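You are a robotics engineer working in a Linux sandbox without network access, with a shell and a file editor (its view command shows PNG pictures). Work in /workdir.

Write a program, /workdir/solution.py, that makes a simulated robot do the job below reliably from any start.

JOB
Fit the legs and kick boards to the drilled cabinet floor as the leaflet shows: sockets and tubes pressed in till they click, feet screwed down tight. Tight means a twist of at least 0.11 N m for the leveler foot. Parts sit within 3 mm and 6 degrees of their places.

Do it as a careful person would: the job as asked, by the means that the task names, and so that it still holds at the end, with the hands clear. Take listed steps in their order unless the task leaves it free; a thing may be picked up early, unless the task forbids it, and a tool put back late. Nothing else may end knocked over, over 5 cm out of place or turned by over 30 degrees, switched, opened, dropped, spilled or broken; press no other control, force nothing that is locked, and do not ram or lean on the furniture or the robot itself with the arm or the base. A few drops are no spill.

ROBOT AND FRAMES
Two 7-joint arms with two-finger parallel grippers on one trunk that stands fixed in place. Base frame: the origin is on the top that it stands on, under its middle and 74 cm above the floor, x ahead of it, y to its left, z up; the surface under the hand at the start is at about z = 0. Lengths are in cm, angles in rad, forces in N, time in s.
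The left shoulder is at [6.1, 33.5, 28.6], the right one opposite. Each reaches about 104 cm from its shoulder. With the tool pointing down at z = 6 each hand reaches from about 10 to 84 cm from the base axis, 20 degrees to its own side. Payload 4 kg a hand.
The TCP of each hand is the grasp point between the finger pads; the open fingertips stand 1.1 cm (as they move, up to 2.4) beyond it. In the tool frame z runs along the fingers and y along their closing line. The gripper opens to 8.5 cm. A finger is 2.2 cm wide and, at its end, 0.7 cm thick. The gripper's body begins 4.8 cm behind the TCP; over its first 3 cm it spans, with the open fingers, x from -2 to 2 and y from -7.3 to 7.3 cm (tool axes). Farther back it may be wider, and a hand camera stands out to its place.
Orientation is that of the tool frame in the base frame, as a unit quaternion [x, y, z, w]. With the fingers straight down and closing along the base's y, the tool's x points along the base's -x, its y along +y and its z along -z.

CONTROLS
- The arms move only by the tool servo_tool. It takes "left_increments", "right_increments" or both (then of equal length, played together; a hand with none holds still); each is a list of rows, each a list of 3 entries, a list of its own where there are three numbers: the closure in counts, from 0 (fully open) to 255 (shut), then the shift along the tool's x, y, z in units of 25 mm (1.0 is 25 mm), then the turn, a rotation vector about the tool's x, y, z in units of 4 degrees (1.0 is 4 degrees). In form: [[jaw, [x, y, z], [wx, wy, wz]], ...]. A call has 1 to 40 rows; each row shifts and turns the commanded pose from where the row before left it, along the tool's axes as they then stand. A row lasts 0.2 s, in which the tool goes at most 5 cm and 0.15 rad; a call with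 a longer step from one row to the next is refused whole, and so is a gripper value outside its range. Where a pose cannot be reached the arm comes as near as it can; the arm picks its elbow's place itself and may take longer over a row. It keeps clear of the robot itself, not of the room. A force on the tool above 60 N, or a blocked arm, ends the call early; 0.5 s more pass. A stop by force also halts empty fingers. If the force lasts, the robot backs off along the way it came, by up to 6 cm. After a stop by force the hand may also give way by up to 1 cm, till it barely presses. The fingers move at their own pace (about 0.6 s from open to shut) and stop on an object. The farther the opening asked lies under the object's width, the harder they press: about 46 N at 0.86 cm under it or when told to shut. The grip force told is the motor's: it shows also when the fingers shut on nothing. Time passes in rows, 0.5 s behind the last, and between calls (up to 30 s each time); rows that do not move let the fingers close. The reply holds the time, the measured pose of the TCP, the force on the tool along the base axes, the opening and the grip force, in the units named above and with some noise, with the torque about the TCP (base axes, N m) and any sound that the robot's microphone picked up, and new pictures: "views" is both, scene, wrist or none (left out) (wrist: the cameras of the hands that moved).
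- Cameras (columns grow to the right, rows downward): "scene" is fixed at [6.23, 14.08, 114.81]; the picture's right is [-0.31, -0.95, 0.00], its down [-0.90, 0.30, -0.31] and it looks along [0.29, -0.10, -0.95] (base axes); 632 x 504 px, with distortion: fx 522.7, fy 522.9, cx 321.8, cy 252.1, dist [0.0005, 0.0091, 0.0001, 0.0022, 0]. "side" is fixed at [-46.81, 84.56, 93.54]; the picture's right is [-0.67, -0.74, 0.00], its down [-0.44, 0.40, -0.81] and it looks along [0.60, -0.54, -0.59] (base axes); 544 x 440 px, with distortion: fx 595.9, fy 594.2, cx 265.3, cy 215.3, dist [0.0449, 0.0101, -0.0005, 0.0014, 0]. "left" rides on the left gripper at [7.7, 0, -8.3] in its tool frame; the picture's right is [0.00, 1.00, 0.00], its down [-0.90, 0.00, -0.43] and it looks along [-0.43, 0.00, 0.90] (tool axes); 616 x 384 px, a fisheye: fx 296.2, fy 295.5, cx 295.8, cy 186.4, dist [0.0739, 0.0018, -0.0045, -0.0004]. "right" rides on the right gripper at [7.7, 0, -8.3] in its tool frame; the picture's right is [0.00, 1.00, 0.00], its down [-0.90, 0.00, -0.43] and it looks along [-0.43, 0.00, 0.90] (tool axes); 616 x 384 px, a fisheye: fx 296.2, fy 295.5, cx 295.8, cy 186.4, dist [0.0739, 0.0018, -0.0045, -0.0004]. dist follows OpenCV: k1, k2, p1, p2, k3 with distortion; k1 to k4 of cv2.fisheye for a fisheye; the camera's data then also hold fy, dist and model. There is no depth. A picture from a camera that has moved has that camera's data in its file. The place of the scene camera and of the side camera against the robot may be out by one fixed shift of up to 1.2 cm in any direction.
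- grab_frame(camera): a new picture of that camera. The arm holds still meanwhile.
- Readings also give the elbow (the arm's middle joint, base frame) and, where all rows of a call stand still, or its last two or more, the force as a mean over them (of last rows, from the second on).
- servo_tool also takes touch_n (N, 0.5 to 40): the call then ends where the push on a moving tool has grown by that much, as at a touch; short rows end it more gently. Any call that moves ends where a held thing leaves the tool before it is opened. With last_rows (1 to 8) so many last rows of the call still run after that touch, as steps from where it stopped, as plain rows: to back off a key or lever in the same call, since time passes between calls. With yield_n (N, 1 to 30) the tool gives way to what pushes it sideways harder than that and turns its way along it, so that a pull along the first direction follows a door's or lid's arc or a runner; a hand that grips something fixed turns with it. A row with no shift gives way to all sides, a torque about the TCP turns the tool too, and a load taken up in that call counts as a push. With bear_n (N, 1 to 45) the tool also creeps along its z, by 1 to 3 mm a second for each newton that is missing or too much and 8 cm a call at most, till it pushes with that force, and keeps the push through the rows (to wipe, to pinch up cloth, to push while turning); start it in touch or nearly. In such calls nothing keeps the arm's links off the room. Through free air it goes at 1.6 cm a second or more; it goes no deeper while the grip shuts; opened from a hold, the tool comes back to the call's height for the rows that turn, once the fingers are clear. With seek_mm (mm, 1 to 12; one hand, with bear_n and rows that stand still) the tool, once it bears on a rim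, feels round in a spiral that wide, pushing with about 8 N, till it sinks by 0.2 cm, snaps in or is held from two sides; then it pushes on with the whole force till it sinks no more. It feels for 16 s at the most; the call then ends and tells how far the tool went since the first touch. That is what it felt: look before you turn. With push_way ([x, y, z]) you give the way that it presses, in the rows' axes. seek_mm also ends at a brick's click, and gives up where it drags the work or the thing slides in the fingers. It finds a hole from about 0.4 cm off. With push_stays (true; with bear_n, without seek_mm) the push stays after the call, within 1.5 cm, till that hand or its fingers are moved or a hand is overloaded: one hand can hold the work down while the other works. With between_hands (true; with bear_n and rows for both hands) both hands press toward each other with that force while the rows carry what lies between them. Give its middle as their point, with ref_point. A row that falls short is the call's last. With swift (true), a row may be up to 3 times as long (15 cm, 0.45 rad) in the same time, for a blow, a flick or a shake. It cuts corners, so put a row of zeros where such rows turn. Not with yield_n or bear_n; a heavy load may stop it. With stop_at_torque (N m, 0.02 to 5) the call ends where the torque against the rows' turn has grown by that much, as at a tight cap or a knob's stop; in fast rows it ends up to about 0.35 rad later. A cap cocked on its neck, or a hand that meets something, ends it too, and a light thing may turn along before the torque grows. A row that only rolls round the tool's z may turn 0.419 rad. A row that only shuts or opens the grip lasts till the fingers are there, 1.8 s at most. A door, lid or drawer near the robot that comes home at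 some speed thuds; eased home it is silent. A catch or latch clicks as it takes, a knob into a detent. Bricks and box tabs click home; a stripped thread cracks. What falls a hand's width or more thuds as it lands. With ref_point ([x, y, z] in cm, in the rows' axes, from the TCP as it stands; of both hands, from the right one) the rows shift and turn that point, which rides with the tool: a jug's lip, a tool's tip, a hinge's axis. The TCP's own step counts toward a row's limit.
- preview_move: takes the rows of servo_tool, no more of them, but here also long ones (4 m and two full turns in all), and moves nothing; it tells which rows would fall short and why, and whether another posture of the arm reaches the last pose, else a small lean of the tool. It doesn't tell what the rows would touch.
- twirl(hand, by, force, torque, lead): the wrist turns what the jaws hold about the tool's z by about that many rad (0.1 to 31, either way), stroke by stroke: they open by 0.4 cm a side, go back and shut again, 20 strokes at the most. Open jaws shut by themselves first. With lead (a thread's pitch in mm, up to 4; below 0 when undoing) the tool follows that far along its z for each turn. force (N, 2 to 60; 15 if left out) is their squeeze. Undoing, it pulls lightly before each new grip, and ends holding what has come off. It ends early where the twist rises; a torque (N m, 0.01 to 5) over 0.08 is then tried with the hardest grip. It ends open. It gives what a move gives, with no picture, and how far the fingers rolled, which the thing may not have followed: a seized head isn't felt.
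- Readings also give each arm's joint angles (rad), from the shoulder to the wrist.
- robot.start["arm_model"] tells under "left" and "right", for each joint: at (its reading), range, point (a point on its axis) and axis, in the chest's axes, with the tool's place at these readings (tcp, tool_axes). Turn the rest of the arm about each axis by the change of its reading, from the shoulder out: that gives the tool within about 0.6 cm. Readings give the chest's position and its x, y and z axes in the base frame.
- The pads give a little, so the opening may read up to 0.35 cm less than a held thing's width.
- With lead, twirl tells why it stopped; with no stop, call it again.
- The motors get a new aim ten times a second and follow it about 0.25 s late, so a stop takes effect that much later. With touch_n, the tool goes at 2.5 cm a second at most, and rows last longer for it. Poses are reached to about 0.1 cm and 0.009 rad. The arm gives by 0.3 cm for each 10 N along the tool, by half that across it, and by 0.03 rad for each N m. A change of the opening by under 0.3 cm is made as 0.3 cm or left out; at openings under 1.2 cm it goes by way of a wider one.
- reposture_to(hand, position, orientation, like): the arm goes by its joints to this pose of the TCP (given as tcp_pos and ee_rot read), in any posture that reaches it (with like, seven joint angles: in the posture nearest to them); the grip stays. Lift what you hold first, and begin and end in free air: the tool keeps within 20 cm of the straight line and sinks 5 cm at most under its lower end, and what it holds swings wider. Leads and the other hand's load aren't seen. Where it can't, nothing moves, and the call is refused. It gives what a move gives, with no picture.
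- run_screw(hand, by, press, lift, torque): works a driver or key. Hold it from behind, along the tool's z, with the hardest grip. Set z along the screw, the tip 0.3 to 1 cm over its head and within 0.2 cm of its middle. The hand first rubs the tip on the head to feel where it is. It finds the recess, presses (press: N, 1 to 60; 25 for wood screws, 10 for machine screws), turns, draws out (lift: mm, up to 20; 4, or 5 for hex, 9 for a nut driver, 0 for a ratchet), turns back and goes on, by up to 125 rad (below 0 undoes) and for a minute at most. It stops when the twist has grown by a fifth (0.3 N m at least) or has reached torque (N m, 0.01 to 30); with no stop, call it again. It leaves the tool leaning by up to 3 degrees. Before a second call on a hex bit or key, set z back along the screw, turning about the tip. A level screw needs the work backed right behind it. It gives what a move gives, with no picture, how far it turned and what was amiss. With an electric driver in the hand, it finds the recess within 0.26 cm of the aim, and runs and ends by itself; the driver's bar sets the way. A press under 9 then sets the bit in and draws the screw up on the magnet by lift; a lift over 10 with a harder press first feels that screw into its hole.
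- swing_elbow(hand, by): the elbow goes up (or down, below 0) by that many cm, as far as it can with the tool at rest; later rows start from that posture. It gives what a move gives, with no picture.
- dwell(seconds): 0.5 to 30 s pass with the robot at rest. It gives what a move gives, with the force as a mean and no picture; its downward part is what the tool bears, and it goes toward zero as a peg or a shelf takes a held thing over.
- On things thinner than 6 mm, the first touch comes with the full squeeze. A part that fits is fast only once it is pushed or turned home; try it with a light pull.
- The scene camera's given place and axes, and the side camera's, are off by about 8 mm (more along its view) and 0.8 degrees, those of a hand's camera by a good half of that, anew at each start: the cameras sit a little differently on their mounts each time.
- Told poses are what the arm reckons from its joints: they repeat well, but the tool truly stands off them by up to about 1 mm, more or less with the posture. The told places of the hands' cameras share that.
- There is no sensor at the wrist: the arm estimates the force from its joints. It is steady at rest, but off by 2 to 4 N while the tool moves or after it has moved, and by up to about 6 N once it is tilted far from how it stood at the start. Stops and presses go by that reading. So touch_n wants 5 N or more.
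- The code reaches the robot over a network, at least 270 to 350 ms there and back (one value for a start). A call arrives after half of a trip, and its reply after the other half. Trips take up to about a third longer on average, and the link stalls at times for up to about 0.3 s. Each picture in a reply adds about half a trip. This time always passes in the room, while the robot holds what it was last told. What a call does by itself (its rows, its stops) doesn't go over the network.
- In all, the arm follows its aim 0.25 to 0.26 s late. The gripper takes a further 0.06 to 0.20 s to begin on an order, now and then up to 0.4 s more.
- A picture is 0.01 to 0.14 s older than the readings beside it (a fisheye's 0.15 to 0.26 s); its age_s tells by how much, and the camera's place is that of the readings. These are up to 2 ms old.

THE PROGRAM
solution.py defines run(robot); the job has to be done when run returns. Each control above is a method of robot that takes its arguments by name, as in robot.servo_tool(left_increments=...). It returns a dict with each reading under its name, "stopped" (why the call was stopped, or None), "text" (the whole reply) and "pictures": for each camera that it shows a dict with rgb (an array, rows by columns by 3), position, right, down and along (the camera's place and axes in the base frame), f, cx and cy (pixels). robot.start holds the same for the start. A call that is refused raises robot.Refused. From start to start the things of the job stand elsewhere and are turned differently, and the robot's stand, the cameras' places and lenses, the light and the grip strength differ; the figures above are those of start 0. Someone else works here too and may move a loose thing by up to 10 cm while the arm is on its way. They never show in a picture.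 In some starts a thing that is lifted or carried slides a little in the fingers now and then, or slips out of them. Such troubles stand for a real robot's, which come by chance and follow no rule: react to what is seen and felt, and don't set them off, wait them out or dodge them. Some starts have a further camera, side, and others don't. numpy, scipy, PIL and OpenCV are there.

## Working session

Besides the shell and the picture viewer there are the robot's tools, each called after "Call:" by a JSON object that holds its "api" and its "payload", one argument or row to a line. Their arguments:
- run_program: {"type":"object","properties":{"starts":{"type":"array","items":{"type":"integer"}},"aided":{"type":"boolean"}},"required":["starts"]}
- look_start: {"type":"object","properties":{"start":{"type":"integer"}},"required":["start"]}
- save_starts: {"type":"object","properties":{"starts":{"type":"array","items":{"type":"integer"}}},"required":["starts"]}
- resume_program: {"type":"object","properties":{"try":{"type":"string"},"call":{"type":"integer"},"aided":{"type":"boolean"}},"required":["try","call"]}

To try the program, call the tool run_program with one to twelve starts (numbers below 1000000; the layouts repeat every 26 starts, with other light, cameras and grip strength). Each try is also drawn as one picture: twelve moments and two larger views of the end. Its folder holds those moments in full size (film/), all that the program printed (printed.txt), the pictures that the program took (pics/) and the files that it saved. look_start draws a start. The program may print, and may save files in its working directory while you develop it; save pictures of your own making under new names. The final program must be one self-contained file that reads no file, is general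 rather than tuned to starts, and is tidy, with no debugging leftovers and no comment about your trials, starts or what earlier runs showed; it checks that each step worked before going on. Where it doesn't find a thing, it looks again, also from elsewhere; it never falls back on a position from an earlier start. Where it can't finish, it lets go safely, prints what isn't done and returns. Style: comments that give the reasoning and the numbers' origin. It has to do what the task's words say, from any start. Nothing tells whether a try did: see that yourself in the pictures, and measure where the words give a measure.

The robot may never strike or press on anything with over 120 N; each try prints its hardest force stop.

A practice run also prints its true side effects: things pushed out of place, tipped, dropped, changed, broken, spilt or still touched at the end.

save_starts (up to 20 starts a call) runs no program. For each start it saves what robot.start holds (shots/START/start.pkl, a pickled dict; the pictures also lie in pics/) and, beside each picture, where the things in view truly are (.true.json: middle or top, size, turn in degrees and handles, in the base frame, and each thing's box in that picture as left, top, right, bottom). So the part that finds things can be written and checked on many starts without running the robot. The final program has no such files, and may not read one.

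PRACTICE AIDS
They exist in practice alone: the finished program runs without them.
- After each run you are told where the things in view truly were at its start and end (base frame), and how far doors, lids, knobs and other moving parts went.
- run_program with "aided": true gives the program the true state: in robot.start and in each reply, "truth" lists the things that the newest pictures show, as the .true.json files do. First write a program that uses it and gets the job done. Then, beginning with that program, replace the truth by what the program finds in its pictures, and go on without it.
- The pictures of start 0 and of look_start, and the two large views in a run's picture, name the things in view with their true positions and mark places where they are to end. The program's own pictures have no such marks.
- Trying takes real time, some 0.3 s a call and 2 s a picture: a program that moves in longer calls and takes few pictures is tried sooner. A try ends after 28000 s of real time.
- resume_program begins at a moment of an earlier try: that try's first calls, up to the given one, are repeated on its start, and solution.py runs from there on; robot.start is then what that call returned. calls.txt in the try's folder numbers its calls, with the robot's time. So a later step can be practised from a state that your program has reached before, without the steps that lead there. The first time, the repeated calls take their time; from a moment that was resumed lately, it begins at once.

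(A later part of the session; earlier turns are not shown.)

```bash
cd /workdir && cat src/p0_head.py src/p1_shapes.py src/p2_arm.py
```

```text
"""Fit legs and kick boards to a drilled cabinet floor with a two-armed robot.

The leaflet's order is kept: sockets, tubes, long board, short board with corner connector, feet.
Lengths are in cm, angles in rad, forces in N; poses are 4 x 4 matrices in the base frame.
"""
import collections
import contextlib
import functools
import itertools
import math

import cv2
import numpy as np
from scipy.sparse.csgraph import dijkstra
from scipy.spatial.transform import Rotation


# ======================================================================== poses and solids

X, Y, Z = np.eye(3)
DEG = math.pi / 180


def shift(v):
    """The pose(s) that shift by v."""
    v = np.asarray(v, float)
    pose = np.tile(np.eye(4), v.shape[:-1] + (1, 1))
    pose[..., :3, 3] = v
    return pose


def turn(axis, angle):
    """The pose(s) that turn about a unit axis through the origin."""
    k = np.cross(np.eye(3), axis)
    angle = np.asarray(angle, float)[..., None, None]
    pose = np.tile(np.eye(4), angle.shape[:-2] + (1, 1))
    pose[..., :3, :3] += np.sin(angle) * k + (1 - np.cos(angle)) * (k @ k)
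    return pose


def twist(shift_and_rotvec):
    """The pose of a shift and a rotation vector."""
    pose = shift(shift_and_rotvec[:3])
    pose[:3, :3] = Rotation.from_rotvec(shift_and_rotvec[3:]).as_matrix()
    return pose


def flat(x, y, yaw, z=0.0):
    return shift([x, y, z]) @ turn(Z, yaw)


def inv(pose):
    return np.linalg.inv(pose)


def place(pose):
    return pose[..., :3, 3]


def heading(pose):
    return math.atan2(pose[1, 0], pose[0, 0])


def carry(pose, points):
    """Points (n x 3) under a pose or under each of several."""
    return np.asarray(points) @ np.swapaxes(pose[..., :3, :3], -1, -2) + pose[..., None, :3, 3]


def length(v):
    return np.linalg.norm(v, axis=-1)


def unit(v):
    return v / np.maximum(length(v), 1e-9)[..., None]


@functools.cache
def ring(count):
    """So many points on the level unit circle."""
    return turn(Z, np.arange(count) * 2 * math.pi / count)[:, :3, 0]


def apart(a, b):
    """Distance and angle between two poses."""
    return length(place(a) - place(b)), Rotation.from_matrix(a[:3, :3].T @ b[:3, :3]).magnitude()


def between(a, b, share):
    """The pose at that share of the straight way from a to b."""
    rotvec = Rotation.from_matrix(a[:3, :3].T @ b[:3, :3]).as_rotvec()
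    return shift(share * (place(b) - place(a))) @ a @ twist([0, 0, 0, *(share * rotvec)])


class Solid(collections.namedtuple("Solid", "pose half round")):
    """A box or (round) a cylinder along its z, by its middle and half sizes."""

    def moved(self, pose):
        return Solid(pose @ self.pose, self.half, self.round)

    def grown(self, by):
        return Solid(self.pose, self.half + by, self.round)

    def distance(self, points):
        """Signed distance of points from the surface."""
        local = np.abs((points - place(self.pose)) @ self.pose[:3, :3])
        if self.round:
            over = np.stack([np.hypot(local[:, 0], local[:, 1]), local[:, 2]], 1) - self.half[1:]
        else:
            over = local - self.half
        return length(np.maximum(over, 0)) + np.minimum(over.max(1), 0)

    def hides(self, eye, points):
        """Which points the solid hides from the eye."""
        o = (eye - place(self.pose)) @ self.pose[:3, :3]
        d = (points - eye) @ self.pose[:3, :3] + 1e-9
        a, b = (-self.half - o) / d, (self.half - o) / d
        enter, leave = np.minimum(a, b).max(1), np.maximum(a, b).min(1)
        if self.round:
            dd = d[:, 0] ** 2 + d[:, 1] ** 2
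            middle = -(d[:, :2] @ o[:2]) / dd
            chord = np.sqrt(np.maximum(middle ** 2 - (o[:2] @ o[:2] - self.half[0] ** 2) / dd, 0))
            enter, leave = np.maximum(enter, middle - chord), np.minimum(leave, middle + chord)
        return (enter < leave) & (enter < 1) & (leave > 0)

    def pieces(self):
        """The solid cut into pieces that are short enough to look straight in a fisheye picture."""
        counts = np.ceil(self.half / 5).astype(int)
        if self.round:
            counts[:2] = 1
        half = self.half / counts
        return [Solid(self.pose @ shift((2 * np.array(index) + 1) * half - self.half), half, self.round)
                for index in np.ndindex(*counts)]

    def corners(self):
        """Points whose hull is the solid."""
        if self.round:
            local = np.vstack([ring(16) - Z, ring(16) + Z])
        else:
            local = list(itertools.product((-1, 1), repeat=3))
        return carry(self.pose, local * self.half)


def box(x0, x1, y0, y1, z0, z1):
    low, high = np.array([x0, y0, z0], float), np.array([x1, y1, z1], float)
    return Solid(shift((low + high) / 2), np.abs(high - low) / 2, False)


def cylinder(radius, z0, z1, x=0.0, y=0.0):
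    return Solid(shift([x, y, (z0 + z1) / 2]), np.array([radius, radius, (z1 - z0) / 2]), True)


def gaps(points, radii, solids, far=3.0):
    """The least gap, up to `far`, between each set of balls (n x m x 3) and the solids."""
    points, radii = points.reshape(-1, 3), np.broadcast_to(radii, points.shape[:-1])
    count, radii = radii.shape, radii.ravel()
    gap = np.full(len(points), far)
    x, y, low = points[:, 0].copy(), points[:, 1].copy(), points[:, 2] - radii - far
    for solid in solids:
        extent = np.abs(solid.pose[:3, :3]) @ solid.half
        middle = place(solid.pose)
        near = np.flatnonzero(low < middle[2] + extent[2])
        near = near[np.abs(y[near] - middle[1]) < extent[1] + far + radii[near]]
        near = near[np.abs(x[near] - middle[0]) < extent[0] + far + radii[near]]
        if len(near):
            gap[near] = np.minimum(gap[near], solid.distance(points[near]) - radii[near])
    return gap.reshape(count).min(-1)


# ======================================================================== the kit and the bench
# Sizes were measured in calibrated hand-camera pictures and by touch. Each part's origin lies in
# the middle of the end that goes down, with z up as the part is fitted.

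FLOOR_TOP = 1.8
HOLES = [(-9.5, -7.5), (9.5, -7.5), (-9.5, 7.5), (9.5, 7.5)]    # the front is the floor's -y side
PITCH = 0.4                          # of a foot's thread, which has three turns
CLIP_OUT = 3.95                      # from a board's middle plane to the axes of its clips
CLIPS = {"long board": ((-10.6, 8.4), 3.4, 4.8), "short board": ((-6.4, 8.6), 5.2, 6.6)}   # x, z, z


def board_shape(kind, half_length):
    along, z0, z1 = CLIPS[kind]
    return ([box(-half_length, half_length, -0.6, 0.6, 0, 9)]
            + [box(x - 0.7, x + 0.7, 0.6, CLIP_OUT - 1.7, z0, z1) for x in along]
            + [cylinder(1.8, z0, z1, x, CLIP_OUT) for x in along])


SHAPES = {
    "floor": [box(-15, 15, -13, 13, 0, FLOOR_TOP)],
    "socket": [cylinder(0.7, 0, 1.2), cylinder(2.8, 1.2, 1.6), cylinder(1.88, 1.6, 4.2)],
    "tube": [cylinder(1.4, 0.12, 8.98), cylinder(1.06, 0, 9.1)],     # bevelled ends, one with a bore
    "foot": [cylinder(0.9, 0, 1.6), cylinder(2.3, 1.6, 3.4)],       # the ribs of its pad stand out to 2.4
    "long board": board_shape("long board", 13.6),
    "short board": board_shape("short board", 11.6),
    # A square core with two channels, open toward +x and +y, between fins.
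    "connector": [box(-0.9, 0.9, -0.9, 0.9, 0, 9),
                  box(0.9, 1.7, -0.9, -0.7, 0, 9), box(0.9, 1.7, 0.7, 0.9, 0, 9),
                  box(-0.9, -0.7, 0.9, 1.7, 0, 9), box(0.7, 0.9, 0.9, 1.7, 0, 9)],
    "racks": [box(-16, 16, y - 2.25, y + 2.25, 0, top) for y, top in ((8, 1.4), (0, 1.4), (-7.5, 1.8))],
    # The leaflet leans back from its lower edge (the origin) on a stand behind it.
    "leaflet": [box(0, 31.2, -21, 21, -0.1, 0.1).moved(turn(Y, -60 * DEG)), box(0, 17, -21, 21, 0, 0.2)],
}
# The holes in them, as x, y and radius.
BORES = {"floor": [(x, y, 0.75) for x, y in HOLES], "socket": [(0, 0, 1.5)], "tube": [(0, 0, 1.0)],
         "racks": [(x, y, radius) for x in (-12.9, -4.3, 4.3, 12.9) for y, radius in ((8, 0.8), (0, 1.7), (-7.5, 1.0))]}
ROUND = ("socket", "tube", "foot")
BOARDS = ("long board", "short board")

# The places in the floor's frame, as the leaflet's view from above has them. The connector's core
# clears the boards' ends by only 0.05 cm, so they are set 0.12 cm off it, within the play of their clips.
CORNER = (HOLES[0][0] - CLIP_OUT, HOLES[0][1] - CLIP_OUT)
SEATS = {
    "socket": [shift([x, y, 0.6]) for x, y in HOLES],
    "tube": [shift([x, y, 2.3]) for x, y in HOLES],
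    "foot": [shift([x, y, 9.8]) for x, y in HOLES],
    "long board": [flat(1.1 + 0.12, CORNER[1], 0, FLOOR_TOP)],
    "short board": [flat(CORNER[0], 1.1 + 0.12, -math.pi / 2, FLOOR_TOP)],
    "connector": [flat(*CORNER, 0, FLOOR_TOP)],
}

# How far over its seat a part first meets what it goes into or over.
ENTRY = {"socket": 1.2, "tube": 2.5, "long board": 6.2, "short board": 4.4, "connector": 9.0, "foot": 1.6}
# How far over its seat it is let go: a foot lies on the start of its thread, and the connector
# slides down the rest by itself, as one finger is then just over a board.
PROUD = {"connector": 2.4, "foot": 1.2}

# The racks are fixed to the table. In their frame: the table's outline, the low holders for the boards
# and the connector, the next bench with its own things and leaflet, and a tripod with its crank.
TABLE = np.array([(-42, -30), (18, -30), (38, -10), (38, 70), (18, 90), (-42, 90)])
FIXTURES = ([box(x - 1.5, x + 1.5, y - 1.9, y + 1.9, 0, 1.6) for x in (-9.5, 9.5) for y in (59.8, 69.3)]
            + [box(-16.3, -15.6, 50.3, 54.5, 0, 1.1), box(-16.3, -12.3, 53.8, 54.5, 0, 1.1)]
            + [box(-60, 30, -130, -35, 0, 8), box(-12, 18, -130, -42, 0, 29)]
            + [cylinder(7, 0, 48, -27, 108), box(-22, -13, 108, 116, 17, 30)])

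# The robot's camera post (foot, plate, leaning pole) and the two columns that carry the arms.
POLE = shift([0, 0, 11]) @ turn(Y, -15.5 * DEG)
POST = [cylinder(5.3, 0, 7), cylinder(4, 7, 11), box(-13, 8, -3.2, 3.2, 9, 13), cylinder(2.4, 0, 100).moved(POLE)]
BEHIND_POST = box(-80, 0, -1, 1, 0, 100).moved(POLE)     # an arm that reaches round the back finds no way out
COLUMNS = {side: [cylinder(4.9, 0, 16, 6, y), cylinder(6.4, 16, 30, 6, y), box(-1, 6, y - 3.6, y + 3.6, 0, 9)]
           for side, y in (("left", 33), ("right", -33))}


class Thing:
    """A part or a piece of furniture; a fitted part has a seat, its pose in the floor's frame."""

    def __init__(self, kind, pose, seat=None):
        self.kind, self.pose, self.seat = kind, pose, seat
        self.score = 0.0             # how well it matched the pictures ...
        self.seen = 0.0              # ... and on how many points of its edges that rests
        self.bore = 0.0              # of a tube: the evidence that its open end is its top
        self.home = False            # it is fitted for good: clicked in, screwed tight
        self.lost = False            # it has gone to a place not yet known
        self.tried = []              # tool poses in which a hand has gone for it
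        self.offered = 0             # how often it has been brought to a seat since it was picked up

    def solids(self):
        return [solid.moved(self.pose) for solid in SHAPES[self.kind]]

    def body(self):
        return max(self.solids(), key=lambda solid: solid.half.prod())

    def points(self):
        return carry(self.pose, balls(self.kind))

    def middle(self):
        return place(self.pose @ shift([0, 0, height(self.kind) / 2]))

    def lowest(self):
        """The height of its lowest point; a board's clips are open and never reach under its edge."""
        return min(solid.corners()[:, 2].min() for solid in ([self.body()] if self.kind in BOARDS else self.solids()))

    def tilt(self):
        """In degrees from upright."""
        return math.acos(np.clip(self.pose[2, 2], -1, 1)) / DEG

    def merit(self):
        """Ranks fits: further edges raise it if they show at least half as well as the rest."""
        return self.score * math.sqrt(self.seen)


def solids_of(things):
    return [solid for thing in things for solid in thing.solids()]


def height(kind):
    return max(solid.pose[2, 3] + solid.half[2] for solid in SHAPES[kind])


@functools.cache
def balls(kind):
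    """Small balls all over a part, to check its way while it is carried."""
    points = []
    for solid in SHAPES[kind]:
        steps = [np.linspace(-h, h, 2 + int(h)) for h in solid.half]
        if solid.round:
            local = [solid.half[0] * out + z * Z for out in ring(8) for z in steps[2]]
        else:
            local = list(itertools.product(*steps))
        points.append(carry(solid.pose, local))
    return np.vstack(points)


def resting(kind, tilt, roll=0):
    """The pose of a kind that lies on the table with its middle over the origin, tilted by degrees."""
    pose = turn(X if kind in BOARDS else Y, tilt * DEG) @ turn(Z, roll * DEG) @ shift([0, 0, -height(kind) / 2])
    return shift(-Thing(kind, pose).lowest() * Z) @ pose


def spun(pose, kind, count):
    """A pose turned about the upright through the thing's middle, in `count` equal steps."""
    middle = shift(Thing(kind, pose).middle())
    return list(middle @ turn(Z, np.arange(count) * 2 * math.pi / count) @ inv(middle) @ pose)


# The tilts at which a kind can lie still, as follows from its shape: a socket also on peg and flange, on
# flange and collar, or on its head; a foot on stem and pad, on its rim, or on its sole; a board on its
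# clips or on its face. The connector is the same with its ends exchanged.
RESTS = {"socket": (0, 29, 109.5, 180), "foot": (0, 49, 90, 180), "tube": (0, 90), "connector": (0, 90),
         "long board": (0, -36, 90), "short board": (0, -48, 90)}
END_OVER = {"tube": shift([0, 0, 9.1]) @ turn(Y, math.pi), "connector": shift([0, 0, 9]) @ turn(unit(X + Y), math.pi)}


@functools.cache
def layings(kind, tilt):
    """The poses of a kind at one of those tilts, turned by steps of 45 degrees; the connector has five faces."""
    rolls = (0, 90, 180, 270, -45) if kind == "connector" and tilt else (0,)
    count = 1 if kind in ROUND and tilt % 180 == 0 else 8
    return [pose for roll in rolls for pose in spun(resting(kind, tilt, roll), kind, count)]

# ======================================================================== the robot's geometry

FULL_OPENING = 8.5
DOWN = turn(Y, math.pi)              # fingers down, the camera on the side of -x
# The hand camera in the tool frame: x to the picture's right, y down it, z along the view.
CAMERA = shift([7.7, 0, -8.3]) @ turn(Y, -math.asin(0.43)) @ turn(Z, math.pi / 2)


def tip_reach(opening):
    """How far the fingertips stand beyond the TCP: they swing on 5.67 cm links (fitted to touches)."""
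    return math.sqrt(5.67 ** 2 - (max(opening, 1.1) / 2 - 0.55) ** 2) - 3.2


def pad_balls(opening):
    """The finger pads (2.2 x 0.7 x 3.8 cm) in the tool frame, as rows of x, y, z, radius."""
    y, tip = opening / 2, tip_reach(opening)
    one = [(x, y + 0.35, tip - back, 0.35) for x in (-0.75, 0, 0.75) for back in (0.35, 1.1, 2.0, 3.0)]
    one += [(x, y + out, tip, 0) for x in (-1.1, 1.1) for out in (0, 0.7)]
    return np.vstack([one, np.multiply(one, [1, -1, 1, 1])])


def body_balls(opening):
    """The rest of the hand likewise: links, palm, hand camera and the wrist's sensor housing."""
    y, tip = opening / 2, tip_reach(opening)
    knuckle, root = np.array([y + 2.2, tip - 5.0]), np.array([5.2 + y / 4, -8.4])
    hinge, pivot = np.array([y + 0.7, tip - 4.6]), np.array([1.3, -7.6])
    one = [(0, y + 0.65, tip - 2.6, 0.7)]
    one += [(x, y + 1.1, tip - 3.8, 0.9) for x in (-0.5, 0.5)]
    one += [(x, *(knuckle + s * (root - knuckle)), 1.1) for x in (-0.5, 0.5) for s in (0, 0.35, 0.7, 1)]
    one += [(x, *(hinge + s * (pivot - hinge)), 1.0) for x in (-1, 1) for s in (0, 0.4, 0.8)]
    one += [(0, 2.0, -8.6, 2.6), (0, 4.2, -8.8, 1.7), (6.2, 2.8, -18.2, 2.2)]
    middle = [(0, 0, -10.8, 4.0), (0, 0, -14, 4.2), (5, 0, -11.5, 1.8), (8.2, 0, -9.4, 3.0),
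              (6.2, 0, -18.2, 2.4)]
    return np.vstack([one, np.multiply(one, [1, -1, 1, 1]), middle])


class Chain:
    """One arm's kinematics, from the model that the robot tells."""

    def __init__(self, start, side):
        model, chest = start["arm_model"][side], np.array(start["chest position"])
        self.limits = np.array(model["range"])
        self.axes, self.points = unit(np.array(model["axis"])), np.array(model["point"]) + chest
        self.tool = shift(np.array(model["tcp"]) + chest)
        self.tool[:3, :3] = Rotation.from_matrix(np.transpose(model["tool_axes"])).as_matrix()
        # Refer all to zero readings, where the arm stands straight up with axes along z and y.
        self.tool, self.points, self.axes = self.forward(-np.array(model["at"]))
        self.signs = np.sign(self.axes.sum(1))

    def forward(self, q):
        """The tool's pose, and a point and the axis of each joint."""
        q = np.asarray(q, float)
        link = np.tile(np.eye(4), q.shape[:-1] + (1, 1))
        points, axes = [], []
        for i, (point, axis) in enumerate(zip(self.points, self.axes)):
            points.append(link[..., :3, :3] @ point + place(link))
            axes.append(link[..., :3, :3] @ axis)
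            link = link @ turn(axis, q[..., i])
            link[..., :3, 3] = points[-1] - link[..., :3, :3] @ point
        return link @ self.tool, np.stack(points, -2), np.stack(axes, -2)

    def follow(self, q, pose, steps=3):
        """Joints for a nearby pose by the least change, as the robot's servo finds them."""
        for _ in range(steps):
            tool, points, axes = self.forward(q)
            lever = np.cross(axes, place(tool)[..., None, :] - points)
            rows = np.concatenate([lever / 30, axes], -1)      # 30 cm count as much as 1 rad
            off = pose[..., :3, :3] @ np.swapaxes(tool[..., :3, :3], -1, -2)
            spin = (off - np.swapaxes(off, -1, -2))[..., [2, 0, 1], [1, 2, 0]] / 2
            error = np.concatenate([(place(pose) - place(tool)) / 30, spin], -1)[..., None]
            q = q + (rows @ np.linalg.solve(np.swapaxes(rows, -1, -2) @ rows + 1e-3 * np.eye(6), error))[..., 0]
        return q

    def postures(self, poses):
        """Joints (n x 14 x 7) for n tool poses: seven leans of the elbow, the wrist bent either way.

        The closed form is that of a ball shoulder and a ball wrist; NaN where there is none.
        """
        upper, fore = self.points[3, 2] - self.points[1, 2], self.points[5, 2] - self.points[3, 2]
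        shoulder = np.array([*self.points[0, :2], self.points[1, 2]])
        aside = self.points[2, 1] - self.points[0, 1], self.points[4, 1] - self.points[2, 1]
        wrist = (place(poses) - (self.tool[2, 3] - self.points[5, 2]) * poses[:, :3, 2] - shoulder)[:, None]
        q3 = np.array([0, -0.5, 0.5, -1.0, 1.0, -1.5, 1.5]) + 0 * wrist[..., 0]
        sideways = 0.0
        with np.errstate(invalid="ignore"):
            for _ in range(3):      # the links' small side offsets, by iteration
                square = (wrist ** 2).sum(-1) - aside[1] ** 2 - 2 * aside[0] * sideways + aside[0] ** 2
                q4 = np.arccos((square - upper ** 2 - fore ** 2) / (2 * upper * fore)) + 0 * q3
                sideways = fore * np.sin(q4) * np.sin(q3) + aside[1] * np.cos(q3) + aside[0]
            ahead = fore * np.sin(q4) * np.cos(q3) - aside[1] * np.sin(q3)
            out = np.sqrt(wrist[..., 0] ** 2 + wrist[..., 1] ** 2 - sideways ** 2)
            q1 = np.arctan2(wrist[..., 1], wrist[..., 0]) - np.arctan2(sideways, out)
            q2 = np.arctan2(out, wrist[..., 2]) - np.arctan2(ahead, upper + fore * np.cos(q4))
            arm = turn(Z, q1) @ turn(Y, q2) @ turn(Z, q3) @ turn(Y, q4)
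            rest = np.swapaxes(arm[..., :3, :3], -1, -2) @ poses[:, None, :3, :3] @ self.tool[:3, :3].T
            q5, q6 = np.arctan2(rest[..., 1, 2], rest[..., 0, 2]), np.arccos(rest[..., 2, 2])
            q7 = np.arctan2(rest[..., 2, 1], -rest[..., 2, 0])
            q = np.concatenate([np.stack([q1, q2, q3, q4, q5, q6, q7], -1),
                                np.stack([q1, q2, q3, q4, q5 + math.pi, -q6, q7 + math.pi], -1)], 1)
            return (q * self.signs + math.pi) % (2 * math.pi) - math.pi

    def room(self, q):
        """How far the joint nearest to its end is from it."""
        return np.minimum(q - self.limits[:, 0], self.limits[:, 1] - q).min(-1)

    # Balls along the links, as shares of the way from one joint's point to another's.
    LINKS = np.array([(1, 3, 0, 7.0), (1, 3, 0.2, 6.3), (1, 3, 0.4, 5.3), (1, 3, 0.6, 5.3), (1, 3, 0.8, 6.3),
                      (3, 5, 0, 7.0), (3, 5, 0.22, 5.8), (3, 5, 0.44, 4.6), (3, 5, 0.63, 4.6),
                      (3, 5, 0.82, 5.2), (5, 6, 0, 5.8), (5, 6, 0.3, 5.0), (5, 6, 0.58, 4.3),
                      (5, 6, 0.82, 4.3)])

    def link_balls(self, q):
        """Middles and radii of the balls that cover the arm from the shoulder to the hand."""
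        points = self.forward(q)[1]
        a, b = points[..., self.LINKS[:, 0].astype(int), :], points[..., self.LINKS[:, 1].astype(int), :]
        return a + self.LINKS[:, 2:3] * (b - a), self.LINKS[:, 3]
```

```bash
cd /workdir && cat src/p4_motion.py src/p5_plan.py
```

```text
# ======================================================================== moving an arm

class Setback(Exception):
    """A step went otherwise than planned; the job looks again and tries anew."""


class NoWay(Setback):
    """A move has not been begun: there is no room for it, or the robot has refused it."""


ELBOW_ROOM = 0.12                    # joints are planned this far from their ends
WAY_GAP = 2.5                        # free moves keep this far from all that is known
TOUCH = 6                            # the force reading is off by up to 4 N while the tool moves


class Arm:
    """One arm: its readings, its moves, and the ways that it can take between solids."""

    def __init__(self, robot, side):
        self.robot, self.side, self.chain = robot, side, Chain(robot.start, side)
        self.mount = np.eye(4)       # the camera's true pose in the frame of its told one
        self.opening = FULL_OPENING  # as last asked for
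        self.load = None             # the thing in the fingers ...
        self.hold = None             # ... and its pose in the tool frame
        self.clicks = 0              # how many clicks have been heard in its moves
        self.trail = []              # the corners of its last ways
        self.dice = np.random.default_rng(0)
        # Parked, the hand hangs 43 cm up and well out to its own side.
        self.parked = np.array([0.7 if side == "left" else -0.7, -0.1, 0, 1.55, 0, 1.6, 0]) * self.chain.signs
        self.read(robot.start)
        self.aim = self.tool

    # ---------------------------------------------------------------- calls to the robot

    def read(self, reply):
        self.tool = shift(reply[f"{self.side}_tcp_pos"])
        self.tool[:3, :3] = Rotation.from_quat(reply[f"{self.side}_ee_rot"]).as_matrix()
        self.q = np.array(reply[f"{self.side}_joint angles"])
        self.width = reply[f"{self.side}_gripper_width"]
        self.stopped, self.rolled = reply.get("stopped") or "", reply.get("fingers rolled", 0.0)
        self.clicks += any(line.startswith("heard") and "snap" in line for line in reply.get("text", "").splitlines())
        if self.load:
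            self.load.pose = self.tool @ self.hold

    def call(self, control, aim, **arguments):
        """Run a control that is meant to end at the aim.

        Rows add to the commanded pose, which the tool follows to 0.1 cm; after a stop or a push
        the robot goes on from where the tool stands.
        """
        try:
            self.read(getattr(self.robot, control)(**arguments))
        except self.robot.Refused as refusal:
            raise NoWay(f"the {self.side} arm refuses a move: {refusal}") from None
        distance, angle = apart(aim, self.tool)
        self.aim = aim if not self.stopped and distance < 0.25 and angle < 0.02 else self.tool
        if self.load and (self.width < 0.6 or "left the tool" in self.stopped):
            kind, self.load.lost, self.load = self.load.kind, True, None
            raise Setback(f"a {kind} has slipped out of the fingers")
        if "left the tool" in self.stopped:      # the robot also says so of what the fingertips have pressed
            self.stopped = ""
        if self.stopped and control != "twirl" and "as much as was asked" not in self.stopped:
            raise Setback(self.stopped)

    def rows(self, steps, **options):
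        """Play steps (poses, each in the frame of the one before) with the opening last asked for."""
        jaw = round(255 * (1 - self.opening / FULL_OPENING))
        for first in range(0, len(steps), 40):
            aim, rows = self.aim, []
            for step in steps[first:first + 40]:
                aim = aim @ step
                rows.append([jaw, (place(step) / 2.5).tolist(),
                             (Rotation.from_matrix(step[:3, :3]).as_rotvec() / (4 * DEG)).tolist()])
            self.call("servo_tool", aim, **{f"{self.side}_increments": rows}, **options)
            if self.stopped:
                break

    def line(self, goal, pace=2.5, **options):
        """Go straight to a pose, by `pace` cm a row; false if a touch that was asked for stopped the tool."""
        for _ in range(2):           # the first move after a hard push falls up to 2.4 cm short
            distance, angle = apart(self.aim, goal)
            count = max(1, math.ceil(distance / pace), math.ceil(angle / 0.12))
            poses = [between(self.aim, goal, i / count) for i in range(count + 1)]
            self.rows([inv(a) @ b for a, b in zip(poses, poses[1:])], **options)
            if self.stopped or apart(self.tool, goal)[0] < 0.3:
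                return not self.stopped
        if apart(self.tool, goal)[0] > 0.6:
            raise Setback(f"the {self.side} arm falls short of a pose")
        return True

    def exactly(self, goal):
        """Go through free air to a pose, and once more where the servo leaves more over than it mostly does."""
        free = self.line(goal, 0.5, touch_n=TOUCH + 6)
        distance, angle = apart(self.tool, goal)
        if free and (distance > 0.12 or angle > 0.012):
            free = self.line(goal @ inv(self.tool) @ self.aim, touch_n=TOUCH + 6)
        if not free:
            raise Setback(f"the {self.side} hand has met something")

    def rise(self, by, pace=2.0, **options):
        return self.line(shift(by * Z) @ self.aim, pace, **options)

    def bear(self, force, rows, **options):
        """Push straight down with a force, for so many rows."""
        self.rows([np.eye(4)] * rows, bear_n=force, push_way=(-self.tool[2, :3]).tolist(), **options)
        self.aim = self.tool

    def fingers(self, opening):
        self.opening = opening
        self.rows([np.eye(4)])

    def twirl(self, by, torque):
        """Screw what is between the fingers down; true if the twist has risen to the torque."""
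        self.call("twirl", self.tool, hand=self.side, by=by, torque=torque, lead=10 * PITCH)
        self.aim, self.opening = self.tool, self.width
        return "twist" in self.stopped

    def repose(self, q):
        """Go by the joints, in two legs where the robot would refuse the whole way or has done so.

        It wants the tool near the straight line, and finds no posture where the wrist is straight.
        """
        postures = np.linspace(self.q, q, 15)
        way = place(self.chain.forward(postures)[0])
        along = unit(way[-1] - way[0])
        aside = way - way[0] - np.clip((way - way[0]) @ along, 0, length(way[-1] - way[0]))[:, None] * along
        if length(aside).max() < 16 and way[:, 2].min() > min(way[0, 2], way[-1, 2]) - 3.5:
            goal = self.chain.forward(q)[0]
            try:
                self.call("reposture_to", goal, hand=self.side, position=place(goal).tolist(),
                          orientation=Rotation.from_matrix(goal[:3, :3]).as_quat().tolist(), like=q.tolist())
                return
            except NoWay:
                if np.abs(q - self.q).max() < 0.4:
                    raise
        self.repose(max(postures[[7, 5, 9, 3, 11]], key=lambda middle: min(abs(middle[5]), 0.3)))
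        self.repose(q)

    # ---------------------------------------------------------------- room for the arm

    def hand_balls(self, opening=None):
        opening = self.width if opening is None else opening
        return np.vstack([pad_balls(opening), body_balls(opening)])

    def tips(self):
        """The height of the lowest fingertip."""
        pads = pad_balls(self.width)
        return (carry(self.tool, pads[:, :3])[:, 2] - pads[:, 3]).min()

    def balls(self):
        """Middles and radii of the balls that cover the whole arm as it stands."""
        (links, radii), hand = self.chain.link_balls(self.q), self.hand_balls()
        return np.vstack([links, carry(self.tool, hand[:, :3])]), np.concatenate([radii, hand[:, 3]])

    def solids(self, q):
        """The arm in a posture, as an obstacle to the other one."""
        (links, radii), hand, tool = self.chain.link_balls(q), body_balls(FULL_OPENING), self.chain.forward(q)[0]
        middles, radii = np.vstack([links, carry(tool, hand[:, :3])]), np.concatenate([radii, hand[:, 3]])
        tip = place(tool @ shift([0, 0, -3]))
        return [Solid(shift(middle), np.full(3, radius), True)
                for middle, radius in [*zip(middles[radii > 2.9], radii[radii > 2.9]), (tip, 7.5)]]

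    def link_gaps(self, q, solids):
        """The links' gap from the solids, the table and, from the elbow on, the arm's own column."""
        middles, radii = self.chain.link_balls(q)
        return np.minimum.reduce([gaps(middles[:, 2:], radii[2:], solids),
                                  gaps(middles[:, 5:], radii[5:], COLUMNS[self.side]),
                                  (middles[..., 2] - radii).min(1)])

    def hand_gaps(self, tools, hand, solids):
        """The gap of balls that ride with the tool from the solids, the table and the arm's column."""
        middles = carry(tools, hand[:, :3])
        return np.minimum(gaps(middles, hand[:, 3], solids + COLUMNS[self.side] + [self.shoulder()]),
                          (middles[..., 2] - hand[:, 3]).min(1))

    def shoulder(self):
        return Solid(shift([*self.chain.points[0, :2], 30]), np.array([7.0, 7.0, 7.0]), True)

    def postures(self, tools, solids, start=None):
        """For each tool pose the best joints and their cost (infinite where there are none).

        Dear are: a long way from `start`, a joint near its end, a straight wrist or elbow (where
        the joints race), a wrist bent backward (the way there leads through the straight one),
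        a leaning elbow, and links close to something.
        """
        q = self.chain.postures(tools)
        with np.errstate(invalid="ignore"):
            room, bend = self.chain.room(q), np.minimum(np.abs(q[..., 5]), q[..., 3])
            way = np.abs(q - (self.q if start is None else start)) * [1, 1, 1, 1, 1, 1, 0.5]
            cost = (0.4 * way.max(-1) + 3 * np.maximum(0.4 - room, 0) + 4 * np.maximum(0.6 - bend, 0)
                    + 2.5 * (q[..., 5] < 0) + 0.3 * np.abs(q[..., 2]))
            cost = np.where((room > ELBOW_ROOM) & (bend > 0.25), cost, np.inf)
        some = np.isfinite(cost)
        if some.any():
            gap = self.link_gaps(q[some], solids)
            cost[some] += np.where(gap > 1.0, 0.5 * (3 - gap), np.inf)
        rows, best = np.arange(len(q)), cost.argmin(1)
        return q[rows, best], cost[rows, best]

    def track(self, q, goal, solids):
        """The joints after a straight move of the tool from posture q, or None if it is not to be made."""
        start = self.chain.forward(q)[0]
        distance, angle = apart(start, goal)
        way = [q]
        for share in np.linspace(0, 1, 2 + int(distance / 2 + angle / 0.1))[1:]:
            way.append(self.chain.follow(way[-1], between(start, goal, share)))
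        way = np.array(way)
        if (apart(self.chain.forward(way[-1])[0], goal)[0] < 0.05 and self.chain.room(way).min() > 0.05
                and np.abs(np.diff(way, axis=0)).max() < 0.35 and self.link_gaps(way, solids).min() > 0.5):
            return way[-1]
        return None

    def route(self, goal, solids):
        """Corners of a free way through joint space from here to the goal posture, or None."""
        ways = (self.draw_route(goal, solids, spread) for spread in (0.3, 0.45, 0.2, 0.6))
        return next((way for way in ways if way is not None), None)

    def draw_route(self, goal, solids, spread):
        """One search for such a way.

        The corners are drawn from the two ends lifted straight up or shifted aside, from the way that
        the arm has come by, and from random postures between; the shortest chain is checked leg by
        leg until one is free.
        """
        hand = self.hand_balls()
        if self.load:
            hand = np.vstack([hand, np.c_[carry(self.hold, balls(self.load.kind)),
                                          np.zeros(len(balls(self.load.kind)))]])

        def gap(q):
            tools = self.chain.forward(q)[0]
            lowest = (carry(tools, hand[:, :3])[..., 2] - hand[:, 3]).min(1)
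            return np.minimum(self.link_gaps(q, solids), self.hand_gaps(tools, hand, solids)), lowest

        nodes = [self.q, goal]
        for q in (self.q, goal):
            for _ in range(4):
                q = self.chain.follow(q, shift([0, 0, 6]) @ self.chain.forward(q)[0], 5)
                nodes.append(q)
        share = self.dice.random((80, 1))
        nodes += list(nodes[3] + share * (nodes[7] - nodes[3]) + self.dice.normal(0, spread, (80, 7)))
        for q in (self.q, goal):
            aside = shift(self.dice.uniform([-1, -1, 0], [1, 1, 1], (16, 3)) * 50 * spread)
            nodes += list(self.chain.follow(np.tile(q, (16, 1)), aside @ self.chain.forward(q)[0], 5))
        nodes = np.array(nodes + self.trail)
        clear, lowest = gap(nodes)
        # Ends that are near something excuse a way as near; low flat things are flown over in any case.
        least, floor = min(WAY_GAP, *(clear[:2] - 0.3)), min(10, *(lowest[:2] - 1))
        good = (clear > least) & (lowest > floor) & (self.chain.room(nodes) > 0.05) & (np.abs(nodes[:, 5]) > 0.25)
        good[:2] = True
        nodes = nodes[good]
        swing = np.abs(nodes[:, None] - nodes).max(-1)
        # A halt costs as much as 0.4 rad. A load is best carried low, where a fall does it no harm.
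        cost = swing + 0.4 + (0.02 * (lowest[good, None] + lowest[good]) if self.load else 0)
        checked = set()
        for _ in range(150):
            total, before = dijkstra(cost, indices=1, return_predecessors=True)
            if not np.isfinite(total[0]):
                break
            way = [0]
            while way[-1] != 1:
                way.append(before[way[-1]])
            for a, b in zip(way, way[1:]):
                if (a, b) not in checked:
                    clear, lowest = gap(np.linspace(nodes[a], nodes[b], 3 + int(swing[a, b] / 0.025)))
                    if clear.min() < least or lowest.min() < floor:
                        cost[a, b] = cost[b, a] = np.inf
                        break
                    checked.add((a, b))
            else:
                return nodes[way[1:]]
        return None

    def travel(self, goal, solids):
        """Take a free way to the goal posture."""
        way = self.route(goal, solids)
        if way is None:
            raise NoWay(f"the {self.side} arm finds no free way")
        self.trail = [*self.trail[-4:], self.q, *way]
        for q in way:
            self.repose(q)


# ======================================================================== choosing grips

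# A grip: tool poses in the part's frame (all round the axis for a round part), the part's width
# there, what speaks against it, and whether it is firm and upright enough to fit the part with.
Grip = collections.namedtuple("Grip", "tools width cost fits")
Stand = collections.namedtuple("Stand", "cost tool q opening")      # one of those poses as an arm can take it
Plan = collections.namedtuple("Plan", "cost arm part grip pick goal put")
LIFT = 7.0                           # parts are approached from, and lifted to, this far above
PICK_PLAYS, PUT_PLAYS = (2.6, 1.4, 0.8), (1.4, 0.8)     # how much wider than a part the fingers open
AROUND = np.arange(0, 360, 15)


def grip(point, width, spins, pitch, bite, cost, fits=True, aside=0.0):
    """Fingers round a point of the part, pitched by degrees, their tips `bite` cm past the point."""
    tool = turn(Y, pitch * DEG) @ DOWN @ shift([aside, 0, bite - tip_reach(width)])
    return Grip(shift(point) @ turn(Z, np.multiply(spins, DEG)) @ tool, width, cost, fits)


@functools.cache
def grips(kind):
    """The ways to hold a kind, the best first. The steep ones serve to right a part that has fallen over."""
    both, found = (-1, 1), []
    if kind == "socket":             # by the collar, the fingertips just short of the flange; else by the flange
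        found.append(grip([0, 0, 2.9], 3.75, AROUND, 0, 1.05, 0))
        found += [grip([0, 0, 3.3], 3.75, AROUND, s * pitch, 0.9, 0.5 + pitch / 40, pitch < 40)
                  for pitch in (10, 20, 35, 50, 65, 80) for s in both]
        found += [grip([0, 0, 1.4], 5.6, AROUND, s * pitch, 0.7, 3, False) for pitch in (135, 160) for s in both]
    elif kind == "foot":             # by the pad's rim; in the rack the tips cannot go under it
        found += [grip([0, 0, 2.7], 4.78, AROUND, 0, bite, 1.1 - bite) for bite in (1.1, 0.65)]
        found += [grip([0, 0, 2.7], 4.78, AROUND, s * pitch, 0.4, 1 + pitch / 40) for pitch in (10, 20, 35) for s in both]
        found += [grip([0, 0, 2.7], 4.78, AROUND, 0, 0.4, 3, False, 0.7 * s) for s in both]
        found += [grip([0, 0, 2.5], 4.78, AROUND, s * pitch, 0.6, 2.5, pitch < 60) for pitch in (50, 70) for s in both]
        found += [grip([0, 0, 2.2], 4.78, AROUND, s * pitch, 0.25, 3, False) for pitch in (135, 155) for s in both]
    elif kind == "tube":
        found += [grip([0, 0, 6.6], 2.8, AROUND, pitch, 1.5, abs(pitch) / 40) for pitch in (0, -25, 25)]
        # Lying, its axis is 1.4 over the table, and a fingertip's corner may go 1.15 under the axis.
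        for pitch, s, z, under in itertools.product(range(45, 136, 15), both, (5.4, 7.6, 1.8), (1.15, 0.6)):
            bite = (under - 1.1 * abs(math.cos(pitch * DEG))) / math.sin(pitch * DEG)
            cost, fits = 0.5 + abs(z - 5.4) / 3 + 2 * (1.15 - under), pitch <= 60 and z > 5 and under > 1
            found.append(grip([0, 0, z], 2.8, AROUND, s * pitch, bite, cost, fits))
    elif kind == "connector":        # by its top, best with the camera before a channel
        found += [grip([0.4, 0.4, z], 2.58, [spin], pitch, 1.2, abs(pitch) / 40 + z - 8.4 + 0.5 * (spin < 180))
                  for spin in (0, 90, 180, 270) for pitch in (0, -20, 20, -40, 40) for z in (8.4, 8.8)]
        # Lying, it is 2.6 to 3.7 cm wide, by the face that it lies on.
        found += [grip([0.3, 0.3, z], 3.15, [spin], s * pitch, bite, 2 + abs(z - 6) / 4, False) for z in (6, 7.8, 4.5)
                  for spin in AROUND[::3] for s in both for pitch, bite in ((45, 0.3), (57, 0.5), (70, 0.7), (90, 1.0))]
    else:                            # boards: across the upper edge, best over the middle; else by a clip
        found += [grip([x, 0, 7.0], 1.2, [spin], pitch, bite, abs(pitch) / 40 + abs(x) / 4 + 1.6 - bite)
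                  for spin in (0, 180) for x in (0, -3, 3, -6, 6) for pitch in (0, -20, 20, -40, 40)
                  for bite in (1.6, 0.0)]
        along, low, high = CLIPS[kind]
        found += [grip([x, CLIP_OUT, (low + high) / 2], 3.6, [90 * s], s * pitch, 0.9, 5, False)
                  for x in along for s in both for pitch in (35, 50, 65)]
    return sorted(found, key=lambda way: way.cost)


def held(arm):
    """The grip that an arm has on its load."""
    return Grip(turn(Z, AROUND[:None if arm.load.kind in ROUND else 1] * DEG) @ inv(arm.hold), arm.width, 0, True)


def levelled(thing):
    """A thing's pose; a round one is turned about its axis till its y lies level."""
    up = thing.pose[2, :2]
    if thing.kind not in ROUND or length(up) < 0.01:
        return thing.pose
    return thing.pose @ turn(Z, math.atan2(up[1], up[0]))


def away(tools):
    """The way by which a hand comes and leaves: as nearly straight up as the plane of its pads allows."""
    across = tools[..., :3, 1]
    return unit(Z - across * across[..., 2:])


def stand(arm, grip, thing, solids, plays, start=None):
    """The best way for an arm to stand in a grip at a thing, or None.

    The hand must get there from above with its fingers open by one of the plays, the first for choice.
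    """
    tools = levelled(thing) @ grip.tools
    tools = tools[(tools[:, 2, 2] < -0.3) & (np.abs(tools[:, 2, 1]) < (0.8 if thing.kind in BOARDS else 0.55))]
    near = [solid for solid in solids if solid.distance(thing.middle()[None])[0] < 30]
    if len(tools):
        tools = tools[arm.hand_gaps(tools, pad_balls(grip.width), near) > 0.1]
    if not len(tools):
        return None
    ways = (shift(np.multiply.outer([0, 1.5, 3, 5, LIFT], away(tools))) @ tools).reshape(-1, 4, 4)

    def gap(hand, solids):
        return arm.hand_gaps(ways, hand, solids).reshape(5, -1).min(0)

    cost, openings = np.full((2, len(tools)), np.inf)
    itself = [] if arm.load else thing.solids()
    for i, opening in enumerate(np.minimum(grip.width + np.array(plays), FULL_OPENING)):
        if np.isinf(cost).any():
            body = gap(body_balls(opening), near)
            free = (np.isinf(cost) & (body > 0.25) & (gap(pad_balls(opening + 0.2), near) > 0.1)
                    & (gap(arm.hand_balls(opening), itself) > 0))
            cost[free], openings[free] = 0.5 * i + 0.6 * np.maximum(1.8 - body[free], 0), opening
    tools, cost, openings = (values[np.isfinite(cost)] for values in (tools, cost, openings))
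    if not len(tools):
        return None
    q, posture_cost = arm.postures(tools, solids, start)
    cost += posture_cost + 1.5 * (1 + tools[:, 2, 2]) + 4 * np.abs(tools[:, 2, 1])      # best upright and level
    for tool in thing.tried:         # a stand that has failed, or its mirror image, would fail again
        cost += 3 * ((length(place(tools) - place(tool)) < 1.5) & (np.abs(tools[:, :3, 1] @ tool[:3, 1]) > 0.9)
                     & (tools[:, :3, 2] @ tool[:3, 2] > 0.98))
    for i in np.argsort(cost)[:3]:
        if np.isfinite(cost[i]) and arm.track(q[i], shift(LIFT * away(tools[i])) @ tools[i], solids) is not None:
            return Stand(cost[i], tools[i], q[i], openings[i])
    return None


class Planner:
    """Finds the arm and the grip that bring a part to a goal, while all else stays as it is."""

    def __init__(self, arms, solids):
        """solids(arm, part) gives what is in an arm's way besides that part."""
        self.arms, self.solids, self.stands = arms, functools.cache(solids), {}

    def stand(self, arm, way, thing, part, plays):
        key = arm, id(way), thing, part, plays
        if key not in self.stands:
            self.stands[key] = stand(arm, way, thing, self.solids(arm, part), plays)
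        return self.stands[key]

    def best(self, part, start, goals, fitting):
        """The best plan that takes the part from a start to one of the goals (all things of its kind)."""
        best = None
        for way in grips(part.kind) if goals else ():
            if best and best.cost < way.cost + 2:       # picking and putting hardly ever cost less
                break
            for arm in self.arms if way.fits or not fitting else ():
                pick = self.stand(arm, way, start, part, PICK_PLAYS)
                for goal in goals if pick else ():
                    put = self.stand(arm, way, goal, part, PUT_PLAYS)
                    if put and (not best or way.cost + pick.cost + put.cost < best.cost):
                        best = Plan(way.cost + pick.cost + put.cost, arm, part, way, pick, goal, put)
        return best

    def smoothed(self, plan):
        """The plan with its two postures as much alike as may be, so that the load swings little."""
        solids = self.solids(plan.arm, plan.part)
        put = stand(plan.arm, plan.grip, plan.goal, solids, PUT_PLAYS, plan.pick.q) or plan.put
        pick = stand(plan.arm, plan.grip, plan.part, solids, PICK_PLAYS, put.q) or plan.pick
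        return plan._replace(pick=pick, put=put)

    def direct(self, parts, seats):
        """The best plan that fits one of the parts in one of the seats, or None."""
        return cheapest(self.best(part, part, seats, True) for part in parts)

    def fits(self, goal, part):
        """Whether there is room to set a part down in the pose of a goal."""
        points = goal.points()
        return gaps(points[None, points[:, 2] > goal.lowest() + 1], 0, self.solids(self.arms[0], part))[0] > 0.9

    def staged(self, part, seats, spots, later=None):
        """The best plan that sets a part down on one of the spots, so that a later planner can fit it from there.

        One that has fallen over may have to be turned toward upright there once or twice more.
        """
        kind = part.kind

        @functools.cache
        def rests(i, tilt):
            goals = [Thing(kind, shift(spots[i]) @ pose) for pose in layings(kind, tilt)]
            return [goal for goal in goals if self.fits(goal, part)]

        @functools.cache
        def onward(i, goal, turns):
            if not turns:
                return (later or self).best(part, goal, seats, True)
            return self.best(part, goal, [then for tilt in RESTS[kind] if abs(tilt) < goal.tilt() - 10
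                                          for then in rests(i, tilt) if onward(i, then, turns - 1)], False)

        for turns, tilt in itertools.product(range(3 if part.tilt() > 20 else 1), RESTS[kind]):
            found = (first._replace(cost=first.cost + second.cost + 10 * turns)
                     for i in range(len(spots) if tilt or not turns else 0) for goal in rests(i, tilt)
                     if (first := self.best(part, part, [goal], False)) and (second := onward(i, goal, turns)))
            if plan := cheapest(itertools.islice(found, 4 if kind in ROUND else 8)):
                return plan
        return None

    def shoved(self, part, inland):
        """The best plan that slides a part, with shut fingertips, to where a hand can grip it.

        That frees a tube that lies between the racks. Long things are pushed along their axes only.
        inland(point) tells how far a point is from the table's edge.
        """
        others, found = self.solids(self.arms[0], part), []
        lying = part.kind in END_OVER and abs(part.tilt() - 90) < 30
        for bearing in math.atan2(*part.pose[1::-1, 2]) / DEG + np.arange(0, 360, 180 if lying else 45):
            way, free = turn(Z, bearing * DEG)[:3, 0], 0
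            while free < 27 and inland(part.middle() + free * way) > 7:
                if gaps(part.points()[None] + (free + 1) * way + 0.3 * Z, 0, others)[0] < -0.25:
                    break
                free += 1
            pokes, goals = list(self.pokes(part, bearing)) if free else [], []
            for far in range(free, 0, -3) if pokes else ():
                goal = Thing(part.kind, shift(far * way) @ part.pose)
                if taken := self.best(part, goal, [goal], False):
                    goals.append((taken.cost + far / (6 if lying else 3), far, goal))
            for (arm, poke, pick), (cost, far, goal) in itertools.product(pokes, sorted(goals)[:3]):
                tools, solids = shift(np.outer(np.arange(far + 2), way)) @ pick.tool, self.solids(arm, part)
                if (arm.hand_gaps(tools, arm.hand_balls(0), solids).min() > 0.15
                        and arm.track(pick.q, tools[-1], solids) is not None):
                    found.append(Plan(cost + poke.cost + pick.cost, arm, part, poke, pick, goal, None))
        return cheapest(found)

    def pokes(self, part, bearing):
        """Arms, grips and stands that have shut fingertips just behind a part, to push it toward the bearing.

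        Where there is no room behind it, they go just over it, to drag it.
        """
        way, points = turn(Z, bearing * DEG)[:3, 0], part.points()
        behind = (part.middle() - (((part.middle() - points) @ way).max() + 1.9) * way) * [1, 1, 0]
        places = [(behind + (part.lowest() + high) * Z, high) for high in (0.4, 1.9)]
        places.append((points[points[:, 2] > points[:, 2].max() - 0.3].mean(0) + 0.8 * Z, 8))
        for (tips, cost), pitch, spin in itertools.product(places, (0, -20, 20, -40, 40), AROUND[::2]):
            poke = grip(tips + 1.1 * math.sin(abs(pitch) * DEG) * Z, 0, [bearing + spin], pitch, 0, cost + abs(pitch) / 40)
            poke = poke._replace(tools=inv(levelled(part)) @ poke.tools)
            for arm in self.arms:
                if pick := stand(arm, poke, part, self.solids(arm, part), (0,)):
                    yield arm, poke, pick


def cheapest(plans):
    return min(filter(None, plans), key=lambda plan: plan.cost, default=None)
```

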